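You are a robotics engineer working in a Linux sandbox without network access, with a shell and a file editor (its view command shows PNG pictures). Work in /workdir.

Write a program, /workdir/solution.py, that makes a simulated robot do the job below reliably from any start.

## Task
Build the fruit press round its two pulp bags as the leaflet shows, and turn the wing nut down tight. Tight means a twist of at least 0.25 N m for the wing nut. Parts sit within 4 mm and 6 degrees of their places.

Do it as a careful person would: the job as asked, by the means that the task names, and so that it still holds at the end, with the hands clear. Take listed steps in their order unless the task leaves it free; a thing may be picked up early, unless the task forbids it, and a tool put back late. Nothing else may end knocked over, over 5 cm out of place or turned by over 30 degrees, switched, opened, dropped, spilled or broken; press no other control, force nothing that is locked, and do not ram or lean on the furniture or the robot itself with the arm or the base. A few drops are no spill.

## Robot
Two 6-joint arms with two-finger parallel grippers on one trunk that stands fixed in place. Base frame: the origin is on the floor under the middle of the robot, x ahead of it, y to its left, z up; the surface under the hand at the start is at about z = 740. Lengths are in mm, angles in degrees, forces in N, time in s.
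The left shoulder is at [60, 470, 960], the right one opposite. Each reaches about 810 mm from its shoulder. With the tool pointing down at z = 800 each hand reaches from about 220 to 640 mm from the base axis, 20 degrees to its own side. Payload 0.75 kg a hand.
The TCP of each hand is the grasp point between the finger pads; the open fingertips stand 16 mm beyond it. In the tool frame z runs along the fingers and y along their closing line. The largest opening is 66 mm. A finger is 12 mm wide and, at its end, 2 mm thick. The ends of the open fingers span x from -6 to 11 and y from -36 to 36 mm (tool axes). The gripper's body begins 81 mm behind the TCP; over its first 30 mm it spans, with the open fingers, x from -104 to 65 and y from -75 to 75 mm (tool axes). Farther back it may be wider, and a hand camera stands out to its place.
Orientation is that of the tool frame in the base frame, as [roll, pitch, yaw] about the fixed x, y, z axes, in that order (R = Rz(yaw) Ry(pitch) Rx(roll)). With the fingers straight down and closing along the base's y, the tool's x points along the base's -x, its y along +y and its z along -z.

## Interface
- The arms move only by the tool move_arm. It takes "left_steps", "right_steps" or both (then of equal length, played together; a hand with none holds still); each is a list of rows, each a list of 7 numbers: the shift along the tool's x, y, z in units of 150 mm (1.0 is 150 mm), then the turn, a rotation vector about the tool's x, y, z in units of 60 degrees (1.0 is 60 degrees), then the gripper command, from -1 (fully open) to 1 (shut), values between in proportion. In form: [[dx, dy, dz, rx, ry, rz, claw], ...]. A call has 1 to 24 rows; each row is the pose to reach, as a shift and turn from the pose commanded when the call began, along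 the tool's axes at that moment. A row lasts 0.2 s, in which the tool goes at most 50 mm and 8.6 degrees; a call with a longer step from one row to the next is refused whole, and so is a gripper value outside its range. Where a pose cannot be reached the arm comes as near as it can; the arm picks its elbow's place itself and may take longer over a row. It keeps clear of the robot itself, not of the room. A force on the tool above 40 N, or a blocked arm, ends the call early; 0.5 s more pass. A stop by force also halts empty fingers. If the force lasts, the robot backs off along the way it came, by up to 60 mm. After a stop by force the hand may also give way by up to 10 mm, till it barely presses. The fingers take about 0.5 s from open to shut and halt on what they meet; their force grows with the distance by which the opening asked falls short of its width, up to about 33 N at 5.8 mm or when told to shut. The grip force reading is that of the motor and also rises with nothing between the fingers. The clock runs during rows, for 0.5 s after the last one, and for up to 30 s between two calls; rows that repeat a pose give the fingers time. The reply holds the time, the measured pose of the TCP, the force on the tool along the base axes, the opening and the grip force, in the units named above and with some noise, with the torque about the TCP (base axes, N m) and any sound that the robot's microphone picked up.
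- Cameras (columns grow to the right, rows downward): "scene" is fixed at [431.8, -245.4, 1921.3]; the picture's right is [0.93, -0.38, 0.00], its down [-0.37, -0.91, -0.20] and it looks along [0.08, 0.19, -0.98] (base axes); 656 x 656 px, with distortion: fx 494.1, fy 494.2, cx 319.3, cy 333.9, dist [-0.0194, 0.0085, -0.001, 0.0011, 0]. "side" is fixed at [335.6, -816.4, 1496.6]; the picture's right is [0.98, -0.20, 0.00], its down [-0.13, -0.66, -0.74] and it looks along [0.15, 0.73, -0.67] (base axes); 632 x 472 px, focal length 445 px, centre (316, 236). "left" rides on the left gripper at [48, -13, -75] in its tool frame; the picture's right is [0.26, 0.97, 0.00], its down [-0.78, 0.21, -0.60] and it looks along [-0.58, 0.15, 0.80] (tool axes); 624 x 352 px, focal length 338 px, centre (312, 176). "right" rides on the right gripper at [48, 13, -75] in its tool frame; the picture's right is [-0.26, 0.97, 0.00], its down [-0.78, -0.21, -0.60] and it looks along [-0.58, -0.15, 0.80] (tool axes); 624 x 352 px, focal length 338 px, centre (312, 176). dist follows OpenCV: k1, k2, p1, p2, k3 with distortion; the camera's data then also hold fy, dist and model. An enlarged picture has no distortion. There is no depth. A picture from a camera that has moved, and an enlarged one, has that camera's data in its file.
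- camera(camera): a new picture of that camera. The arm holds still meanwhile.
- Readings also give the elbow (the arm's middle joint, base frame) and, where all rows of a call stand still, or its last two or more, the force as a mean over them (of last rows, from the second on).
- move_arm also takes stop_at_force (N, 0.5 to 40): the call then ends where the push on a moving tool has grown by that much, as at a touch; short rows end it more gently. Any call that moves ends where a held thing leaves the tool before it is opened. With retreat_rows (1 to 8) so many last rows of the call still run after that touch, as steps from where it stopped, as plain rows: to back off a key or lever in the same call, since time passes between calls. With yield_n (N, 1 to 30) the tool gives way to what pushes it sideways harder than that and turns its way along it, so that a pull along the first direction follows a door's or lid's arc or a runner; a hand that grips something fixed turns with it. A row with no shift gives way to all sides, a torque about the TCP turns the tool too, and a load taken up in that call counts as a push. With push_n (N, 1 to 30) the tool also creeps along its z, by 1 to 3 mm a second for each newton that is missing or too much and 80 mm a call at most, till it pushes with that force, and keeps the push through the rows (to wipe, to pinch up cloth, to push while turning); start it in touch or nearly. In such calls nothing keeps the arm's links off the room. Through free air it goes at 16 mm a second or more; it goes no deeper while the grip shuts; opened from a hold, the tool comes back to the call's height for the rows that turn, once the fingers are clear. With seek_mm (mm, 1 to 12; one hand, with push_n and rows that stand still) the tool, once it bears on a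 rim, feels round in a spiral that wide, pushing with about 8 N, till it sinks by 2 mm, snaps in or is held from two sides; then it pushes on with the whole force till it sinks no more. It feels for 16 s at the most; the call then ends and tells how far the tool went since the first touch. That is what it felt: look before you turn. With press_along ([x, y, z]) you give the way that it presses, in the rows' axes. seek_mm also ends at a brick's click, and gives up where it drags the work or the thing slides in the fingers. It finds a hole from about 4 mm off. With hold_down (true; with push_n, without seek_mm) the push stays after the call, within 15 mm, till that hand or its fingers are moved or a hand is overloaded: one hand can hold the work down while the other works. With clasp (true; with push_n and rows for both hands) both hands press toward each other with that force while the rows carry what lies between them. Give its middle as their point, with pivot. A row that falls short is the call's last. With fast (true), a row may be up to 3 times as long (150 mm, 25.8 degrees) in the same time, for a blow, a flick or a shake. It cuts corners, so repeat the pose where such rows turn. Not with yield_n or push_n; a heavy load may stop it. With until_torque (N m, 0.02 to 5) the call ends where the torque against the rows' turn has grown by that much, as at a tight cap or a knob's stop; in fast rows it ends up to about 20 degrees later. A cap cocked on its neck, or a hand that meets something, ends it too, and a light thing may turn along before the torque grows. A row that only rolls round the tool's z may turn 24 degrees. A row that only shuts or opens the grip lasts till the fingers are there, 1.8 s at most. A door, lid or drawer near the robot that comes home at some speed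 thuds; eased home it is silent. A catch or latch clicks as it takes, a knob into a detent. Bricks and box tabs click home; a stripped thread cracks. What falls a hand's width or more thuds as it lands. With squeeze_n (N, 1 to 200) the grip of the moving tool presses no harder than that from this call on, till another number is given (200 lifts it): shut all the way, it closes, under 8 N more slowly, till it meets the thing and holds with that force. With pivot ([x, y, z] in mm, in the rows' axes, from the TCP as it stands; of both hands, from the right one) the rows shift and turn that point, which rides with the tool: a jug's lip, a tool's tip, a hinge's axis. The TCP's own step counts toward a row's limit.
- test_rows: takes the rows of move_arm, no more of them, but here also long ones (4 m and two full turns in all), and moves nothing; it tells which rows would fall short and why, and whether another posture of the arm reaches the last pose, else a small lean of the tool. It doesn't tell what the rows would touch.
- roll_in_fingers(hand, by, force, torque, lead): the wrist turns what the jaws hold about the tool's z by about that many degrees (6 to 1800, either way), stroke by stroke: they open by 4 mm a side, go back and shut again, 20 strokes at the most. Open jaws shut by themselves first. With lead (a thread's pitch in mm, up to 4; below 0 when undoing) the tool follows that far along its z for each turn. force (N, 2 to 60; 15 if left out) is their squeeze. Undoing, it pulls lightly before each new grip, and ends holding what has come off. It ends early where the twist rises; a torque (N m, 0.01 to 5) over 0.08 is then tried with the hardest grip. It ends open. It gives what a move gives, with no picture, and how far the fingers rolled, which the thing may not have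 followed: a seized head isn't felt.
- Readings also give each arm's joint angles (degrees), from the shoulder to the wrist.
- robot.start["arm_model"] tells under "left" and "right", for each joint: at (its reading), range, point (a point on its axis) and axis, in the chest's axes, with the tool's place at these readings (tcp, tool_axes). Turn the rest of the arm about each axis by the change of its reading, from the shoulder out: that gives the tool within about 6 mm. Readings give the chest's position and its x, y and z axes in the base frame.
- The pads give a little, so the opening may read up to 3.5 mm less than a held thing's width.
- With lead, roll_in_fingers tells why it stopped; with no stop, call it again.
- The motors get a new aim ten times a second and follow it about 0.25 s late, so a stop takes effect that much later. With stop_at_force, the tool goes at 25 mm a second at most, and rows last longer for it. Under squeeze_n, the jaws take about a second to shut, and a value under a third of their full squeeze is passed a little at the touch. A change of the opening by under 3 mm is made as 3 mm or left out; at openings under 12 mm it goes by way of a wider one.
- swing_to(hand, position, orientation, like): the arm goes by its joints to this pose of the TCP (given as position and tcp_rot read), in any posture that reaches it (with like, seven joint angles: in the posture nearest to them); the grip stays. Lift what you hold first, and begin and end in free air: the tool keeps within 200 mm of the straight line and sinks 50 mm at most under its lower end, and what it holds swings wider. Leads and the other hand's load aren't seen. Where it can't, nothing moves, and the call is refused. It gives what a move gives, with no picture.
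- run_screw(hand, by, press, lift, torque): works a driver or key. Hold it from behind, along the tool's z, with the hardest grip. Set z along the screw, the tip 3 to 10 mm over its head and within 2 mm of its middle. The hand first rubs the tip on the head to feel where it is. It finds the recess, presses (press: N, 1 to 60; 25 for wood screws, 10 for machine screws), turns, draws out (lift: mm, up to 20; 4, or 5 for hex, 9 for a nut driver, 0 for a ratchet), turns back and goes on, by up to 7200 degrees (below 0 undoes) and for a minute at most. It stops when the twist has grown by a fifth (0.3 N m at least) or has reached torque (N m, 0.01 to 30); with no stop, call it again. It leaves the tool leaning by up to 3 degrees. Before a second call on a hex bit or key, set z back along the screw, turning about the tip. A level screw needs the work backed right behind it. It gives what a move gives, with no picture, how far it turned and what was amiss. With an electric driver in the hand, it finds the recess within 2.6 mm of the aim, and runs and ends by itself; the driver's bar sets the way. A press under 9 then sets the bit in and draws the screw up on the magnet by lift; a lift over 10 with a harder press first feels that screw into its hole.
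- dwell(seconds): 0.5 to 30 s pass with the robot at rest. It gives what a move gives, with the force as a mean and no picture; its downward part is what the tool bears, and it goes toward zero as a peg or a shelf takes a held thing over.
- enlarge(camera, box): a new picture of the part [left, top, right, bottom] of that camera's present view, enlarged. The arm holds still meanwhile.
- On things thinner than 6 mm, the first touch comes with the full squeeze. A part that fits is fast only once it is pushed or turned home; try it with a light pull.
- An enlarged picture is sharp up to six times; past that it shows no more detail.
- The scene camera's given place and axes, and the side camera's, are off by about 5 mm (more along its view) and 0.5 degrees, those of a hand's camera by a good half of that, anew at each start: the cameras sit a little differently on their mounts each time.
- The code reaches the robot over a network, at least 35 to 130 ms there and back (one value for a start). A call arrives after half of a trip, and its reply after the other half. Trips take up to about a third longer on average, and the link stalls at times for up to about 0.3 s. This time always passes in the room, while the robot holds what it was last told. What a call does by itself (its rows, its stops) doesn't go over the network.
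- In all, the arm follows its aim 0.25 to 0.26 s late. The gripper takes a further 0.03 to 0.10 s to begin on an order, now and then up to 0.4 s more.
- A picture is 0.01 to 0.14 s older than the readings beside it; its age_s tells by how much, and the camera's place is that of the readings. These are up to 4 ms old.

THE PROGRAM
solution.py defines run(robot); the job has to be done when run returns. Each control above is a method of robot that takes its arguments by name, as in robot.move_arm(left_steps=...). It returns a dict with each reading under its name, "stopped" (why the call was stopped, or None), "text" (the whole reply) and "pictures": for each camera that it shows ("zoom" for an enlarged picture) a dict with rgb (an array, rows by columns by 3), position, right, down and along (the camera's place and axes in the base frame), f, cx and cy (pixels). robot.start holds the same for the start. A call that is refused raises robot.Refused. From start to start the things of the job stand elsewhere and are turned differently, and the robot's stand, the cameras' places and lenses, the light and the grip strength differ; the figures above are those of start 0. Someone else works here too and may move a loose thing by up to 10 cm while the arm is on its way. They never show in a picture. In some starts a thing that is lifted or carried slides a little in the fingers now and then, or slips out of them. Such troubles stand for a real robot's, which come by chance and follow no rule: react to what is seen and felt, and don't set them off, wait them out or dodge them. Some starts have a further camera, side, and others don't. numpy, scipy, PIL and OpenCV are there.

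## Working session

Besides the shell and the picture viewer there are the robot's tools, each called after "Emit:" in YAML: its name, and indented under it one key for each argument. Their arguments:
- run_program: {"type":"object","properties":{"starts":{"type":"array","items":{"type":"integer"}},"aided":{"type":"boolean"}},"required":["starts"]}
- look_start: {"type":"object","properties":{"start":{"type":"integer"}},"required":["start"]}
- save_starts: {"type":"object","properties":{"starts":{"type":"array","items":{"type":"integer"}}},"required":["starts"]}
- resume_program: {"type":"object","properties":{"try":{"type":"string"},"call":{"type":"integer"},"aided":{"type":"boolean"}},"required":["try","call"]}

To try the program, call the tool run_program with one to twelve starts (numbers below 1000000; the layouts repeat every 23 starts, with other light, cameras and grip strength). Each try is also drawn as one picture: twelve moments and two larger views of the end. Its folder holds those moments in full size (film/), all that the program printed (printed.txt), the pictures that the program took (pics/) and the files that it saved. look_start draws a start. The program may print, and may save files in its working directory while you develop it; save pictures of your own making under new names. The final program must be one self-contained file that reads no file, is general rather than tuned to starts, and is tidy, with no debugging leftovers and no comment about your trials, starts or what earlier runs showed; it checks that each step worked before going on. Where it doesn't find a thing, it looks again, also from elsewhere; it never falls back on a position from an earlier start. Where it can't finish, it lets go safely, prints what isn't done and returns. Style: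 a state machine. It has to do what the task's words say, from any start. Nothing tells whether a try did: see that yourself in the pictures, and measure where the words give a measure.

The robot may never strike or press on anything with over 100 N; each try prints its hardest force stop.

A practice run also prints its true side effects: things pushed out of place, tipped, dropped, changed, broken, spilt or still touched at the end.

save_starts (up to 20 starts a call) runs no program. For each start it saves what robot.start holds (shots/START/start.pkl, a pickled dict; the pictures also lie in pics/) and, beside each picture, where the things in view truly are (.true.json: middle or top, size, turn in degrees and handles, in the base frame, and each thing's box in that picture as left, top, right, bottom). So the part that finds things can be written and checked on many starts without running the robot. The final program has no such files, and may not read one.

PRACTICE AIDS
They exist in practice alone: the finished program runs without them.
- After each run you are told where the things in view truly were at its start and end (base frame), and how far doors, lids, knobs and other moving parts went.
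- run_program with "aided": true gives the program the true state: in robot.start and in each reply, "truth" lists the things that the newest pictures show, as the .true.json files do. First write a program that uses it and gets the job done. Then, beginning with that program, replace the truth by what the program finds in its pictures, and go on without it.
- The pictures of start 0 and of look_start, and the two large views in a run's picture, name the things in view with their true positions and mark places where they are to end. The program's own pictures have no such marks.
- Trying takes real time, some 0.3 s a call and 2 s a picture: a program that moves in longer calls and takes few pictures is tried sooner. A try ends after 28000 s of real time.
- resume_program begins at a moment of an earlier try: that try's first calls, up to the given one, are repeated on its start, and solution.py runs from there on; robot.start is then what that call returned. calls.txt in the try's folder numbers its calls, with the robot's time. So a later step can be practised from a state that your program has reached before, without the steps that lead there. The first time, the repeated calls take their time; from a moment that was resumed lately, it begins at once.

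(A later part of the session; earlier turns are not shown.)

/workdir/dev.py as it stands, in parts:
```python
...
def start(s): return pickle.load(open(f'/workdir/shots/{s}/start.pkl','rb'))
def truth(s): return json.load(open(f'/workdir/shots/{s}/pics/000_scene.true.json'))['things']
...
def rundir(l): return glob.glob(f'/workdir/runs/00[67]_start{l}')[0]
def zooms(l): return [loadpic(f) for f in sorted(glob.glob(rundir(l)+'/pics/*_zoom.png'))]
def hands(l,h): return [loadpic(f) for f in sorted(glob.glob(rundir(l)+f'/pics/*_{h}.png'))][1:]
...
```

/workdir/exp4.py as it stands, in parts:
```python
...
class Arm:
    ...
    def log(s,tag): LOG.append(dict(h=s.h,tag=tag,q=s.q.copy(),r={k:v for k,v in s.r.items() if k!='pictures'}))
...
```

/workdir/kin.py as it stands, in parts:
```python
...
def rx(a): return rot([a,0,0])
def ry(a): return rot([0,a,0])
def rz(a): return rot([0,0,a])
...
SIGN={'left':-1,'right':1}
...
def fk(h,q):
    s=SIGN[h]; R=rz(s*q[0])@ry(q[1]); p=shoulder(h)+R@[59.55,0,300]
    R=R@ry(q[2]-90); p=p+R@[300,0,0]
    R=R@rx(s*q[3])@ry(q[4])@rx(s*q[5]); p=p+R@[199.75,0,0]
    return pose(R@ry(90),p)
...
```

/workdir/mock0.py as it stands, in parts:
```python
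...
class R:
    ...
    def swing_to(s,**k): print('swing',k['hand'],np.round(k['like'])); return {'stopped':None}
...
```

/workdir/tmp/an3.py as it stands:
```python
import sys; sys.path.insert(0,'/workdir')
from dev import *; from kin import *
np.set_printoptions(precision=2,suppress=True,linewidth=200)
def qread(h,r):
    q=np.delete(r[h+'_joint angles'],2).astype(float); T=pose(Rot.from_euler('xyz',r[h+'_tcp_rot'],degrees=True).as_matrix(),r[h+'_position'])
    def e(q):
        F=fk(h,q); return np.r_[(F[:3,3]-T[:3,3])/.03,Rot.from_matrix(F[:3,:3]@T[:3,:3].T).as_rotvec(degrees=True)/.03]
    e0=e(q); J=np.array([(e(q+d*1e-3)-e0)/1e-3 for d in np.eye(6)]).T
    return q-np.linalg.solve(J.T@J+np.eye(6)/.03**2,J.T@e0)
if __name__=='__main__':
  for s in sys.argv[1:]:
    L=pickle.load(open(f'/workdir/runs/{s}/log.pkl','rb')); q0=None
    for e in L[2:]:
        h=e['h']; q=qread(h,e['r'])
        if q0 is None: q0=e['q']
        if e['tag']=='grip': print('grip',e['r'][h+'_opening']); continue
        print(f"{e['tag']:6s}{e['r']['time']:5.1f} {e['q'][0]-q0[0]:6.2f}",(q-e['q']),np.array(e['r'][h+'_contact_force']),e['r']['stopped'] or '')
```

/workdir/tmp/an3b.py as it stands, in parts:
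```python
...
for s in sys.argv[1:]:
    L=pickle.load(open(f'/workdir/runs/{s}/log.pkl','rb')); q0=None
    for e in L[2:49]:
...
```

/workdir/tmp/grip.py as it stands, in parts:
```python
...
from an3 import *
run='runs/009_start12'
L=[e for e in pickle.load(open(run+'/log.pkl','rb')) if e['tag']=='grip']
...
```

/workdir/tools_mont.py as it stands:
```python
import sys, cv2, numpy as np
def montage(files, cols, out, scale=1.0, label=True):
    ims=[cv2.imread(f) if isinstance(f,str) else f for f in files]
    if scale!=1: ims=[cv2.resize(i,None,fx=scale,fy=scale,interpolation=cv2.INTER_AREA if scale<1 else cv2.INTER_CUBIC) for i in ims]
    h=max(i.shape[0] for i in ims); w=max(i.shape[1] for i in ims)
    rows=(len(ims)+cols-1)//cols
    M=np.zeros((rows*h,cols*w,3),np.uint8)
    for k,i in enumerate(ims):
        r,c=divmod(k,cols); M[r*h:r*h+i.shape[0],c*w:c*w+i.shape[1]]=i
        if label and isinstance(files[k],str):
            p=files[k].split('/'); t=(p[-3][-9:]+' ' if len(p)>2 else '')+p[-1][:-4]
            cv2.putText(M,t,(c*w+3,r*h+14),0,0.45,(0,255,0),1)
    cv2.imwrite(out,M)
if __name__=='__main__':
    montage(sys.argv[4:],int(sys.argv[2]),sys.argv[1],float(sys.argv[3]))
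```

Emit:
run_program:
  starts: [0]

```text
start 0: the program ran to its end; ended at 139 s after 130 calls; force stops 0; side effects: none; picture: runs/010_start0/film.png
truly, at the start (base frame, mm): spindle sleeve middle [355.0, -175.0, 792.0], turned -90.0 degrees; stave middle [629.0, 164.0, 757.0], turned -179.0 degrees; stave middle [310.0, 35.0, 812.0], turned -79.0 degrees; stave middle [580.0, 480.0, 745.0], turned -64.0 degrees; stave middle [464.0, 298.0, 757.0], turned -128.0 degrees; stave middle [334.0, -96.0, 757.0], turned 175.0 degrees; stave middle [645.0, 406.0, 752.0], turned -169.0 degrees; stave middle [528.0, 158.0, 781.0], turned 128.0 degrees; stave middle [440.0, 332.0, 767.0], turned 64.0 degrees; stave middle [444.0, 386.0, 757.0], turned 144.0 degrees; stave middle [542.0, 394.0, 757.0], turned -85.0 degrees; top hoop middle [362.0, 214.0, 761.0], turned 9.0 degrees; pulp bag middle [626.0, -212.0, 795.0], turned 55.0 degrees; half-round board middle [308.0, -404.0, 763.0], turned 39.0 degrees; press block middle [275.0, -220.0, 751.0], turned -74.0 degrees; pulp bag middle [590.0, -428.0, 795.0], turned -102.0 degrees
truly, at the end (base frame, mm): spindle sleeve middle [355.0, -175.0, 792.0], turned -90.0 degrees; stave middle [629.0, 164.0, 757.0], turned -179.0 degrees; stave middle [310.0, 35.0, 812.0], turned -79.0 degrees; stave middle [580.0, 480.0, 745.0], turned -64.0 degrees; stave middle [464.0, 298.0, 757.0], turned -128.0 degrees; stave middle [334.0, -96.0, 757.0], turned 175.0 degrees; stave middle [645.0, 406.0, 752.0], turned -169.0 degrees; stave middle [528.0, 158.0, 781.0], turned 128.0 degrees; stave middle [440.0, 332.0, 767.0], turned 64.0 degrees; stave middle [444.0, 386.0, 757.0], turned 144.0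 degrees; stave middle [542.0, 394.0, 757.0], turned -85.0 degrees; top hoop middle [362.0, 214.0, 761.0], turned 9.0 degrees; pulp bag middle [626.0, -212.0, 795.0], turned 55.0 degrees; half-round board middle [308.0, -404.0, 763.0], turned 39.0 degrees; press block middle [275.0, -220.0, 751.0], turned -74.0 degrees; pulp bag middle [590.0, -428.0, 795.0], turned -102.0 degrees
```

```bash
cd /workdir && cat > tmp/an4.py <<'EOF'
import sys; sys.path.insert(0,'/workdir'); sys.path.insert(0,'/workdir/tmp')
from an3 import *
L=pickle.load(open(f'/workdir/runs/{sys.argv[1]}/log.pkl','rb'))[4:]
for tag in ('zero','tiny','small','small3','big','big3','slow','ramp','swing'):
    E=[e for e in L if e['tag']==tag]
    dq=np.array([qread('left',e['r'])-e['q'] for e in E]); dp=np.array([np.array(e['r']['left_position'])-fk('left',e['q'])[:3,3] for e in E])
    print(tag,'t/call',round((E[-1]['r']['time']-E[0]['r']['time'])/11,2),'sd q',dq.std(0),'sd p',dp.std(0))
    if tag in('zero','tiny','small','small3'): print(dp.T); print(dq.T[[0,3,5]])
EOF
python3 tmp/an4.py 010_start0
```

```text
zero t/call 0.79 sd q [0.02 0.04 0.04 0.01 0.04 0.01] sd p [0.27 0.15 0.7 ]
[[ 0.3  0.2  0.1  0.3  0.3  0.2 -0.2 -0.2 -0.3 -0.3 -0.3 -0.4]
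 [ 1.4  1.4  1.4  1.7  1.7  1.7  1.5  1.5  1.5  1.3  1.3  1.3]
 [-5.4 -5.6 -5.9 -6.2 -6.5 -6.7 -6.7 -6.9 -7.1 -7.3 -7.5 -7.7]]
[[ 0.02  0.03  0.03 -0.01 -0.02 -0.02  0.02  0.03  0.03  0.04  0.04  0.05]
 [-0.37 -0.36 -0.34 -0.37 -0.37 -0.35 -0.35 -0.36 -0.34 -0.33 -0.33 -0.34]
 [-0.23 -0.24 -0.22 -0.23 -0.23 -0.24 -0.24 -0.21 -0.22 -0.22 -0.22 -0.22]]
tiny t/call 0.78 sd q [0.05 0.09 0.04 0.18 0.07 0.17] sd p [0.33 0.15 0.99]
[[-0.15 -0.    0.25  0.3   0.35  0.6   0.75  0.9   0.86  0.61  0.86  0.51]
 [ 1.45  1.59  1.64  1.79  1.63  1.78  1.92  1.67  1.61  1.76  1.9   1.95]
 [-5.24 -4.99 -4.83 -5.87 -5.52 -5.46 -5.31 -4.75 -5.3  -7.44 -7.19 -7.63]]
[[-0.06 -0.08 -0.09 -0.1  -0.12 -0.14 -0.14 -0.16 -0.16 -0.19 -0.22 -0.19]
 [-0.27 -0.29 -0.31 -0.33 -0.14 -0.16 -0.19  0.01  0.14  0.14  0.09  0.08]
 [-0.05 -0.07 -0.09 -0.1  -0.23 -0.26 -0.25 -0.45 -0.63 -0.42 -0.38 -0.38]]
small t/call 0.79 sd q [0.05 0.05 0.1  0.12 0.11 0.12] sd p [0.42 0.47 0.62]
[[ 0.7   1.91  0.93  1.66  1.2   0.75  1.6   0.57  1.74  1.42  1.41  1.2 ]
 [ 1.38  2.15  1.51  1.66  2.3   2.13  2.35  1.76  2.07  2.76  3.04  2.11]
 [-6.36 -5.33 -4.81 -4.49 -5.38 -6.37 -5.67 -6.08 -5.49 -6.61 -6.04 -5.47]]
[[-0.14 -0.26 -0.11 -0.15 -0.14 -0.18 -0.23 -0.09 -0.16 -0.17 -0.28 -0.16]
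 [ 0.14  0.02 -0.12 -0.23 -0.25 -0.07 -0.07 -0.18 -0.24 -0.25 -0.17 -0.21]
 [-0.56 -0.47 -0.28 -0.22 -0.23 -0.46 -0.45 -0.46 -0.45 -0.43 -0.37 -0.18]]
small3 t/call 1.18 sd q [0.05 0.09 0.13 0.2  0.11 0.21] sd p [0.72 0.34 0.55]
[[ 1.4   1.21  1.13  0.76  1.6  -0.25 -0.3   0.47  1.84  1.62  1.81  1.6 ]
 [ 1.88  2.05  1.11  1.56  1.9   2.33  2.05  2.06  2.17  2.16  2.04  2.41]
 [-6.26 -6.33 -6.11 -5.99 -5.28 -7.07 -6.07 -5.28 -6.29 -7.21 -6.24 -6.17]]
[[-0.17 -0.14 -0.02 -0.1  -0.17 -0.15 -0.08 -0.08 -0.13 -0.18 -0.16 -0.15]
 [-0.07 -0.2  -0.33 -0.1  -0.18  0.04 -0.27 -0.42 -0.51 -0.44 -0.55 -0.61]
 [-0.46 -0.27  0.02 -0.48 -0.34 -0.61  0.03 -0.1   0.   -0.22 -0.03 -0.18]]
big t/call 0.84 sd q [0.17 0.09 0.14 0.4  0.18 0.41] sd p [0.7  0.81 0.82]
big3 t/call 1.19 sd q [0.1  0.11 0.27 0.3  0.17 0.24] sd p [0.77 0.66 1.09]
slow t/call 0.85 sd q [0.11 0.11 0.17 0.26 0.17 0.34] sd p [0.67 0.7  0.86]
ramp t/call 1.38 sd q [0.08 0.11 0.15 0.18 0.16 0.2 ] sd p [0.45 0.61 0.97]
swing t/call 0.79 sd q [0.07 0.1  0.14 0.21 0.18 0.16] sd p [0.46 0.33 0.37]
```

```bash
cd /workdir && cat > tmp/an5.py <<'EOF'
import sys; sys.path.insert(0,'/workdir'); sys.path.insert(0,'/workdir/tmp')
from an3 import *
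def grav(h,q):
    s=SIGN[h]; R=rz(s*q[0]); p=np.zeros(3); ax=[(p,s*R[:,2]),(p,R[:,1])]; M=[]
    R=R@ry(q[1]); M.append((1,.79,R@[21,0,226])); p=R@[59.55,0,300]; ax.append((p,R[:,1]))
    R=R@ry(q[2]-90); M.append((2,.32,p+R@[106,0,0])); ax.append((p,s*R[:,0])); M.append((3,.41,p+R@[251,0,0])); p=p+R@[300,0,0]
    R=R@rx(s*q[3]); ax.append((p,R[:,1])); R=R@ry(q[4]); M.append((4,.115,p+R@[47,0,10])); ax.append((p,s*R[:,0])); R=R@rx(s*q[5])
    M+= [(5,.25,p+R@[109,0,7]),(5,.42,p+R@[94,0,34]),(5,.17,p+R@[155,0,0])]
    return np.array([sum(np.cross(c-o,[0,0,-9.81e-3*m])@a for k,m,c in M if k>=j) for j,(o,a) in enumerate(ax)])
if __name__=='__main__':
  D=[]
  for l in range(23):
    prev={h:np.array([0,-45,118,0,107,0.]) for h in SIGN}
    for e in pickle.load(open(rundir(l)+'/log.pkl','rb')):
        h=e['h']; q=qread(h,e['r'])
        if not e['r']['stopped']: D.append((l,h=='left',q-e['q'],np.clip((e['q']-prev[h])/2,-1,1),grav(h,q)))
        prev[h]=e['q']
  l,hh,E,S,G=map(np.array,zip(*D))
  for j in range(6):
    ok=np.abs(S[:,j])==1; A=np.c_[np.ones(len(E)),G[:,j],-S[:,j],-S[:,j]*np.abs(G[:,j])][ok]; y=E[ok,j]
    x=np.linalg.lstsq(A,y,rcond=None)[0]; r=y-A@x
    per=np.array([np.linalg.lstsq(A[l[ok]==k][:,1:3],r[l[ok]==k],rcond=1e-3)[0] for k in range(23)])
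    print(j,'const,g,band,band*g',x.round(3),'res',r.std().round(3),'G range',G[:,j].min().round(2),G[:,j].max().round(2),'per-start sd',per.std(0).round(3))
  for r_ in ('005_start0','005_start23'):
    D=[];prev={}
    for e in pickle.load(open(f'/workdir/runs/{r_}/log.pkl','rb')):
        h=e['h']; q=qread(h,e['r']); qq=np.array(e['q'])
        if h in prev: D.append((q-qq,np.clip((qq-prev[h])/2,-1,1),grav(h,q)))
        prev[h]=qq
    E,S,G=map(np.array,zip(*D))
    for j in range(6):
        ok=np.abs(S[:,j])==1; A=np.c_[np.ones(len(E)),G[:,j],-S[:,j],-S[:,j]*np.abs(G[:,j])][ok]; y=E[ok,j]
        x=np.linalg.lstsq(A,y,rcond=1e-4)[0]; print(r_,j,x.round(3),(y-A@x).std().round(3),ok.sum())
EOF
python3 tmp/an5.py
```

```text
0 const,g,band,band*g [0.07 0.   0.05 0.  ] res 0.134 G range 0.0 0.0 per-start sd [0.   0.02]
1 const,g,band,band*g [-0.65  0.22  1.12 -0.04] res 0.394 G range 3.82 9.91 per-start sd [0.01 0.1 ]
2 const,g,band,band*g [-16.61   4.2   -8.13   2.11] res 0.664 G range 3.86 4.12 per-start sd [0.04 0.2 ]
3 const,g,band,band*g [0.05 0.54 0.22 0.09] res 0.129 G range -0.54 0.02 per-start sd [0.11 0.05]
4 const,g,band,band*g [ 0.05  1.63 -0.06  3.48] res 0.408 G range -0.1 0.13 per-start sd [1.19 0.14]
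5 const,g,band,band*g [ 0.3  -3.23 -0.17  6.08] res 0.17 G range -0.01 0.07 per-start sd [1.36 0.07]
005_start0 0 [-0.06  0.    0.04  0.  ] 0.164 37
005_start0 1 [0.28 0.11 0.25 0.07] 0.428 34
005_start0 2 [ 5.18 -1.05  3.14 -0.55] 0.962 40
005_start0 3 [-0.1   0.31  0.26  0.31] 0.316 40
005_start0 4 [-0.02  0.36  0.48 -0.29] 0.386 41
005_start0 5 [ 0.04 -0.77  0.34 -1.45] 0.467 42
005_start23 0 [-0.02  0.    0.08  0.  ] 0.11 37
005_start23 1 [0.58 0.08 0.14 0.09] 0.197 34
005_start23 2 [ 2.83 -0.54  2.7  -0.47] 0.392 40
005_start23 3 [0.03 0.37 0.2  0.31] 0.273 40
005_start23 4 [-0.03  0.22  0.4  -0.28] 0.276 41
005_start23 5 [-0.05  0.03  0.34 -1.1 ] 0.268 42
```

```bash
cd /workdir && cat > tmp/an6.py <<'EOF'
import sys; sys.path.insert(0,'/workdir'); sys.path.insert(0,'/workdir/tmp')
from an5 import *
def jac(h,q):
    T=fk(h,q); J=[]
    for d in np.eye(6):
        F=fk(h,q+d*1e-3); J.append(np.r_[(F[:3,3]-T[:3,3])/1e3,Rot.from_matrix(F[:3,:3]@T[:3,:3].T).as_rotvec()]/np.radians(1e-3))
    return np.array(J).T
for s in ('009_start0','009_start12'):
    L=pickle.load(open(f'/workdir/runs/{s}/log.pkl','rb'))
    for sel in (L[2:49],L[-12:]):
        E=[];Tq=[]
        for e in sel:
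            h=e['h']; r=e['r']; q=qread(h,r); E.append(np.radians(q-e['q'])); Tq.append(jac(h,q).T@np.r_[r[h+'_contact_force'],r[h+'_moment']])
        E=np.array(E);Tq=np.array(Tq)
        print(s,[(round(np.polyfit(E[:,j],Tq[:,j],1)[0],1),round(np.corrcoef(E[:,j],Tq[:,j])[0,1],2)) for j in range(6)].__repr__().replace('np.float64',''),'tq sd',Tq.std(0))
EOF
python3 tmp/an6.py
```

```text
009_start0 [((-8.0), (-0.06)), ((105.0), (0.95)), ((103.8), (0.64)), ((-12.5), (-0.3)), ((42.1), (0.51)), ((7.0), (0.58))] tq sd [0.34 1.58 1.15 0.18 0.46 0.06]
009_start0 [((63.1), (0.97)), ((-21.2), (-0.16)), ((13.1), (0.13)), ((0.1), (0.0)), ((6.1), (0.18)), ((0.4), (0.07))] tq sd [0.83 0.39 0.26 0.14 0.13 0.02]
009_start12 [((8.3), (0.06)), ((121.1), (0.95)), ((103.9), (0.7)), ((-9.0), (-0.24)), ((30.5), (0.34)), ((3.9), (0.41))] tq sd [0.31 1.61 1.11 0.17 0.41 0.05]
009_start12 [((70.0), (0.84)), ((-7.3), (-0.03)), ((54.5), (0.5)), ((-5.6), (-0.19)), ((2.9), (0.06)), ((-0.4), (-0.04))] tq sd [0.61 0.32 0.29 0.09 0.12 0.03]
```

```bash
cd /workdir
mkdir -p src && cat > tmp/edges.py <<'EOF'
import sys; sys.path.insert(0,'/workdir')
from dev import *
import time
def feat(rgb):
    g=np.log(cv2.GaussianBlur(rgb.astype(np.float32),(0,0),.8)+12)
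    return cv2.transform(g,np.array([[.33,.34,.33],[1.2,-1.2,0],[0,.7,-.7]],np.float32))
def edges(f):
    gx=cv2.Sobel(f,-1,1,0,scale=1/8); gy=cv2.Sobel(f,-1,0,1,scale=1/8)
    one=np.ones((1,3),np.float32); a,b,c=[cv2.GaussianBlur(cv2.transform(u,one),(0,0),.8) for u in (gx*gx,gx*gy,gy*gy)]
    m=np.sqrt(np.sqrt((a-c)**2+4*b*b)); th=.5*np.arctan2(2*b,a-c)
    v,u=np.indices(m.shape,np.float32); cs,sn=np.cos(th),np.sin(th)
    pk=(m>=cv2.remap(m,u+cs,v+sn,1))&(m>=cv2.remap(m,u-cs,v-sn,1))
    return m,pk
out=[]
for l,p in ((6,zooms(6)[5]),(12,zooms(12)[8]),(6,hands(6,'left')[3]),(13,hands(13,'left')[1]),(2,hands(2,'right')[3]),(19,hands(19,'left')[4])):
    t=time.time(); m,pk=edges(feat(p['rgb'])); print(time.time()-t,np.percentile(m,[25,50,75,90]))
    im=p['rgb'][...,::-1].copy(); e=np.zeros_like(im); e[pk&(m>.006)]=(90,60,0); e[pk&(m>.012)]=(0,150,0); e[pk&(m>.025)]=(255,255,255)
    cv2.imwrite(f'tmp/e{len(out)}.png',np.hstack([im,e])[:480 if im.shape[0]>400 else 352]); out.append(f'tmp/e{len(out)}.png')
montage(out,2,'tmp/m.png',.75)
EOF
python3 tmp/edges.py
```

```text
0.04321861267089844 [0.00726319 0.01345927 0.03464452 0.11542934]
0.022335052490234375 [0.00610415 0.00904095 0.01361159 0.02093514]
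0.013002872467041016 [0.00620863 0.01258961 0.03762997 0.11785061]
0.011826753616333008 [0.00894477 0.01667525 0.03754557 0.12404801]
0.008336782455444336 [0.00670191 0.01180925 0.02767199 0.08644069]
0.00917363166809082 [0.00651858 0.01202101 0.02622622 0.07171308]
```

View /workdir/tmp/m.png

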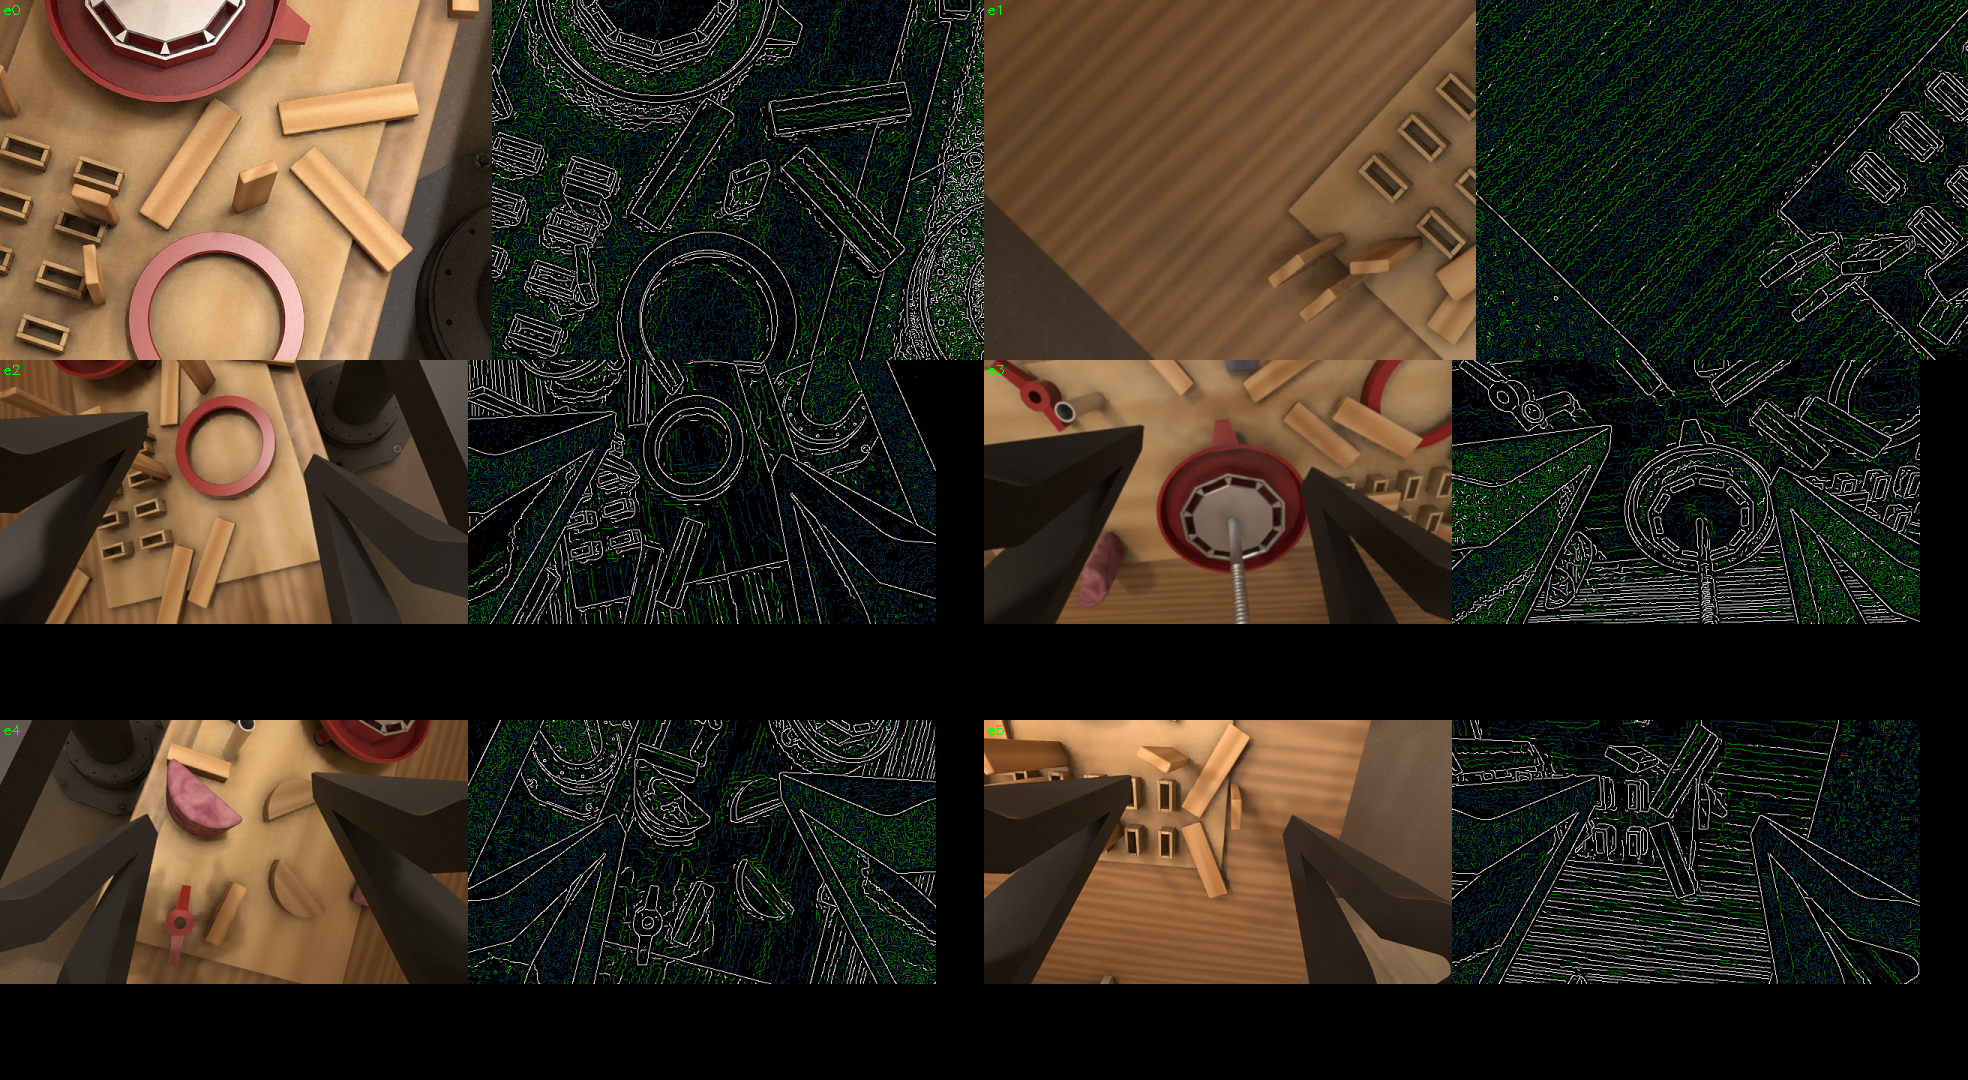

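```bash
cd /workdir && python3 - <<'EOF'
from dev import *
Z=zooms(3); s=start(3)['pictures']['scene']
for p in (s,Z[0],Z[1],Z[8]): print({k:(np.round(v,4).tolist() if not isinstance(v,str) else v) for k,v in p.items() if k!='rgb'})
print(json.load(open('shots/8/pics/000_scene.true.json'))['things'][1])
for l in range(23):
    T=truth(l); print(l,np.round(np.array(T[0]['middle'][:2])+[170,155]).tolist(),[(round(t['middle'][2]),[round(x) for x in t['size']]) for t in T if t['name']=='stave' and round(t['middle'][2]) not in (745,757,812,781,767)])
EOF
python3 tools_mont.py tmp/m.png 3 1 runs/007_start12/pics/01[469]_left.png runs/006_start11/pics/01[469]_left.png runs/006_start1/pics/037_right.png runs/006_start1/pics/039_right.png runs/006_start7/pics/039_right.png
```

```text
{'position': [377.2, 21.5, 1918.9], 'right': [0.3055, -0.9522, 0.0], 'down': [-0.9435, -0.3027, -0.1351], 'along': [0.1286, 0.0413, -0.9908], 'f': 535.1, 'cx': 319.3, 'cy': 333.9, 'fy': 535.2, 'dist': [-0.0194, 0.0085, -0.001, 0.0011, 0.0], 'model': 'radial', 'age_s': 0.084}
{'position': [377.2, 21.5, 1918.9], 'right': [0.3055, -0.9522, 0.0], 'down': [-0.9435, -0.3027, -0.1351], 'along': [0.1286, 0.0413, -0.9908], 'f': 529.3, 'cx': 320.1, 'cy': 333.0, 'age_s': 0.079}
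{'position': [377.2, 21.5, 1918.9], 'right': [0.3055, -0.9522, 0.0], 'down': [-0.9435, -0.3027, -0.1351], 'along': [0.1286, 0.0413, -0.9908], 'f': 1837.4, 'cx': -348.3, 'cy': -121.8, 'age_s': 0.112}
{'position': [377.2, 21.5, 1918.9], 'right': [0.3055, -0.9522, 0.0], 'down': [-0.9435, -0.3027, -0.1351], 'along': [0.1286, 0.0413, -0.9908], 'f': 1838.2, 'cx': 847.3, 'cy': 672.7, 'age_s': 0.11}
{'name': 'stave', 'centre': [491.0, 516.0, 756.0], 'size': [10.0, 30.0, 120.0], 'yaw': -90.0, 'tilt': 81, 'foot_top_z': [740.0, 772.0], 'box': [183, 157, 237, 181]}Traceback (most recent call last):
  File "<stdin>", line 6, in <module>
KeyError: 'middle'
[ WARN:0@0.037] global loadsave.cpp:275 findDecoder imread_('runs/006_start1/pics/037_right.png'): can't open/read file: check file path/integrity
[ WARN:0@0.037] global loadsave.cpp:275 findDecoder imread_('runs/006_start1/pics/039_right.png'): can't open/read file: check file path/integrity
[ WARN:0@0.037] global loadsave.cpp:275 findDecoder imread_('runs/006_start7/pics/039_right.png'): can't open/read file: check file path/integrity
Traceback (most recent call last):
  File "/workdir/tools_mont.py", line 15, in <module>
    montage(sys.argv[4:],int(sys.argv[2]),sys.argv[1],float(sys.argv[3]))
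    ~~~~~~~^^^^^^^^^^^^^^^^^^^^^^^^^^^^^^^^^^^^^^^^^^^^^^^^^^^^^^^^^^^^^^
  File "/workdir/tools_mont.py", line 5, in montage
    h=max(i.shape[0] for i in ims); w=max(i.shape[1] for i in ims)
  File "/workdir/tools_mont.py", line 5, in <genexpr>
    h=max(i.shape[0] for i in ims); w=max(i.shape[1] for i in ims)
          ^^^^^^^
AttributeError: 'NoneType' object has no attribute 'shape'
```

```bash
cd /workdir && python3 - <<'EOF'
from dev import *
for l in range(23):
    T=truth(l); print(l,np.round(np.array(T[0]['centre'][:2])+[170,155]).astype(int).tolist(),[(t['name'][-5:],t.get('tilt'),[int(x) for x in t['foot_top_z']]) for t in T if t.get('tilt',0) not in (0,180) and not (t['name']=='stave' and t['tilt']==90 and t['foot_top_z'][1]-t['foot_top_z'][0]<12)])
def hf(l,h): return sorted(glob.glob(rundir(l)+f'/pics/*_{h}.png'))[1:]
montage(hf(12,'left')[:3]+hf(11,'right')[:3]+[hf(1,'right')[4],hf(7,'right')[4],hf(19,'right')[4]],3,'tmp/m.png',1)
EOF
```

```text
0 [525, -20] [('stave', 90, [740, 764]), ('block', 90, [740, 762])]
1 [575, 30] [('stave', 41, [753, 852]), ('block', 15, [739, 784]), ('p bag', 90, [734, 787])]
2 [525, -20] [('stave', 96, [740, 765]), ('stave', 38, [751, 852]), ('p bag', 15, [738, 848])]
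3 [525, 80] [('stave', 96, [740, 763]), ('stave', 98, [740, 766]), ('stave', 96, [740, 763]), ('p bag', 15, [738, 849]), ('block', 15, [740, 784])]
4 [525, -20] [('stave', 90, [740, 765]), ('stave', 100, [740, 770]), ('p bag', 90, [740, 779])]
5 [575, -70] [('stave', 97, [740, 770]), ('stave', 100, [740, 774]), ('stave', 99, [742, 772]), ('stave', 80, [740, 775]), ('p bag', 14, [738, 848])]
6 [525, -20] [('stave', 4, [752, 872])]
7 [525, -20] [('stave', 90, [752, 776]), ('stave', 97, [740, 768]), ('stave', 86, [740, 771]), ('p bag', 90, [740, 779])]
8 [525, 80] [('stave', 81, [740, 772]), ('stave', 39, [751, 850]), ('stave', 90, [740, 770]), ('p bag', 13, [738, 846])]
9 [525, -20] [('stave', 101, [740, 773]), ('p bag', 90, [724, 801])]
10 [525, -20] [('stave', 96, [740, 763]), ('stave', 90, [740, 764]), ('p bag', 90, [740, 779])]
11 [525, -20] [('stave', 109, [739, 790]), ('stave', 90, [752, 782]), ('stave', 95, [746, 772]), ('board', 29, [740, 780])]
12 [525, -20] []
13 [575, 80] [('stave', 90, [740, 770]), ('stave', 50, [757, 843]), ('board', 24, [740, 778])]
14 [525, 80] [('stave', 97, [740, 766]), ('stave', 96, [752, 777]), ('stave', 75, [751, 791])]
15 [525, -20] [('stave', 99, [740, 777]), ('stave', 90, [740, 762])]
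16 [525, -20] [('p bag', 90, [740, 779])]
17 [525, -20] [('stave', 109, [751, 800]), ('stave', 90, [740, 767]), ('stave', 99, [740, 771]), ('p bag', 15, [738, 849])]
18 [525, -20] [('stave', 97, [750, 779]), ('stave', 90, [752, 782]), ('stave', 85, [752, 793])]
19 [525, -20] [('p bag', 95, [739, 792])]
20 [575, 30] [('stave', 90, [740, 770])]
21 [525, 80] [('stave', 97, [740, 764]), ('stave', 92, [750, 763]), ('stave', 98, [740, 769])]
22 [525, 80] [('stave', 41, [751, 853]), ('stave', 90, [740, 763]), ('stave', 98, [740, 772]), ('stave', 90, [752, 782])]
```

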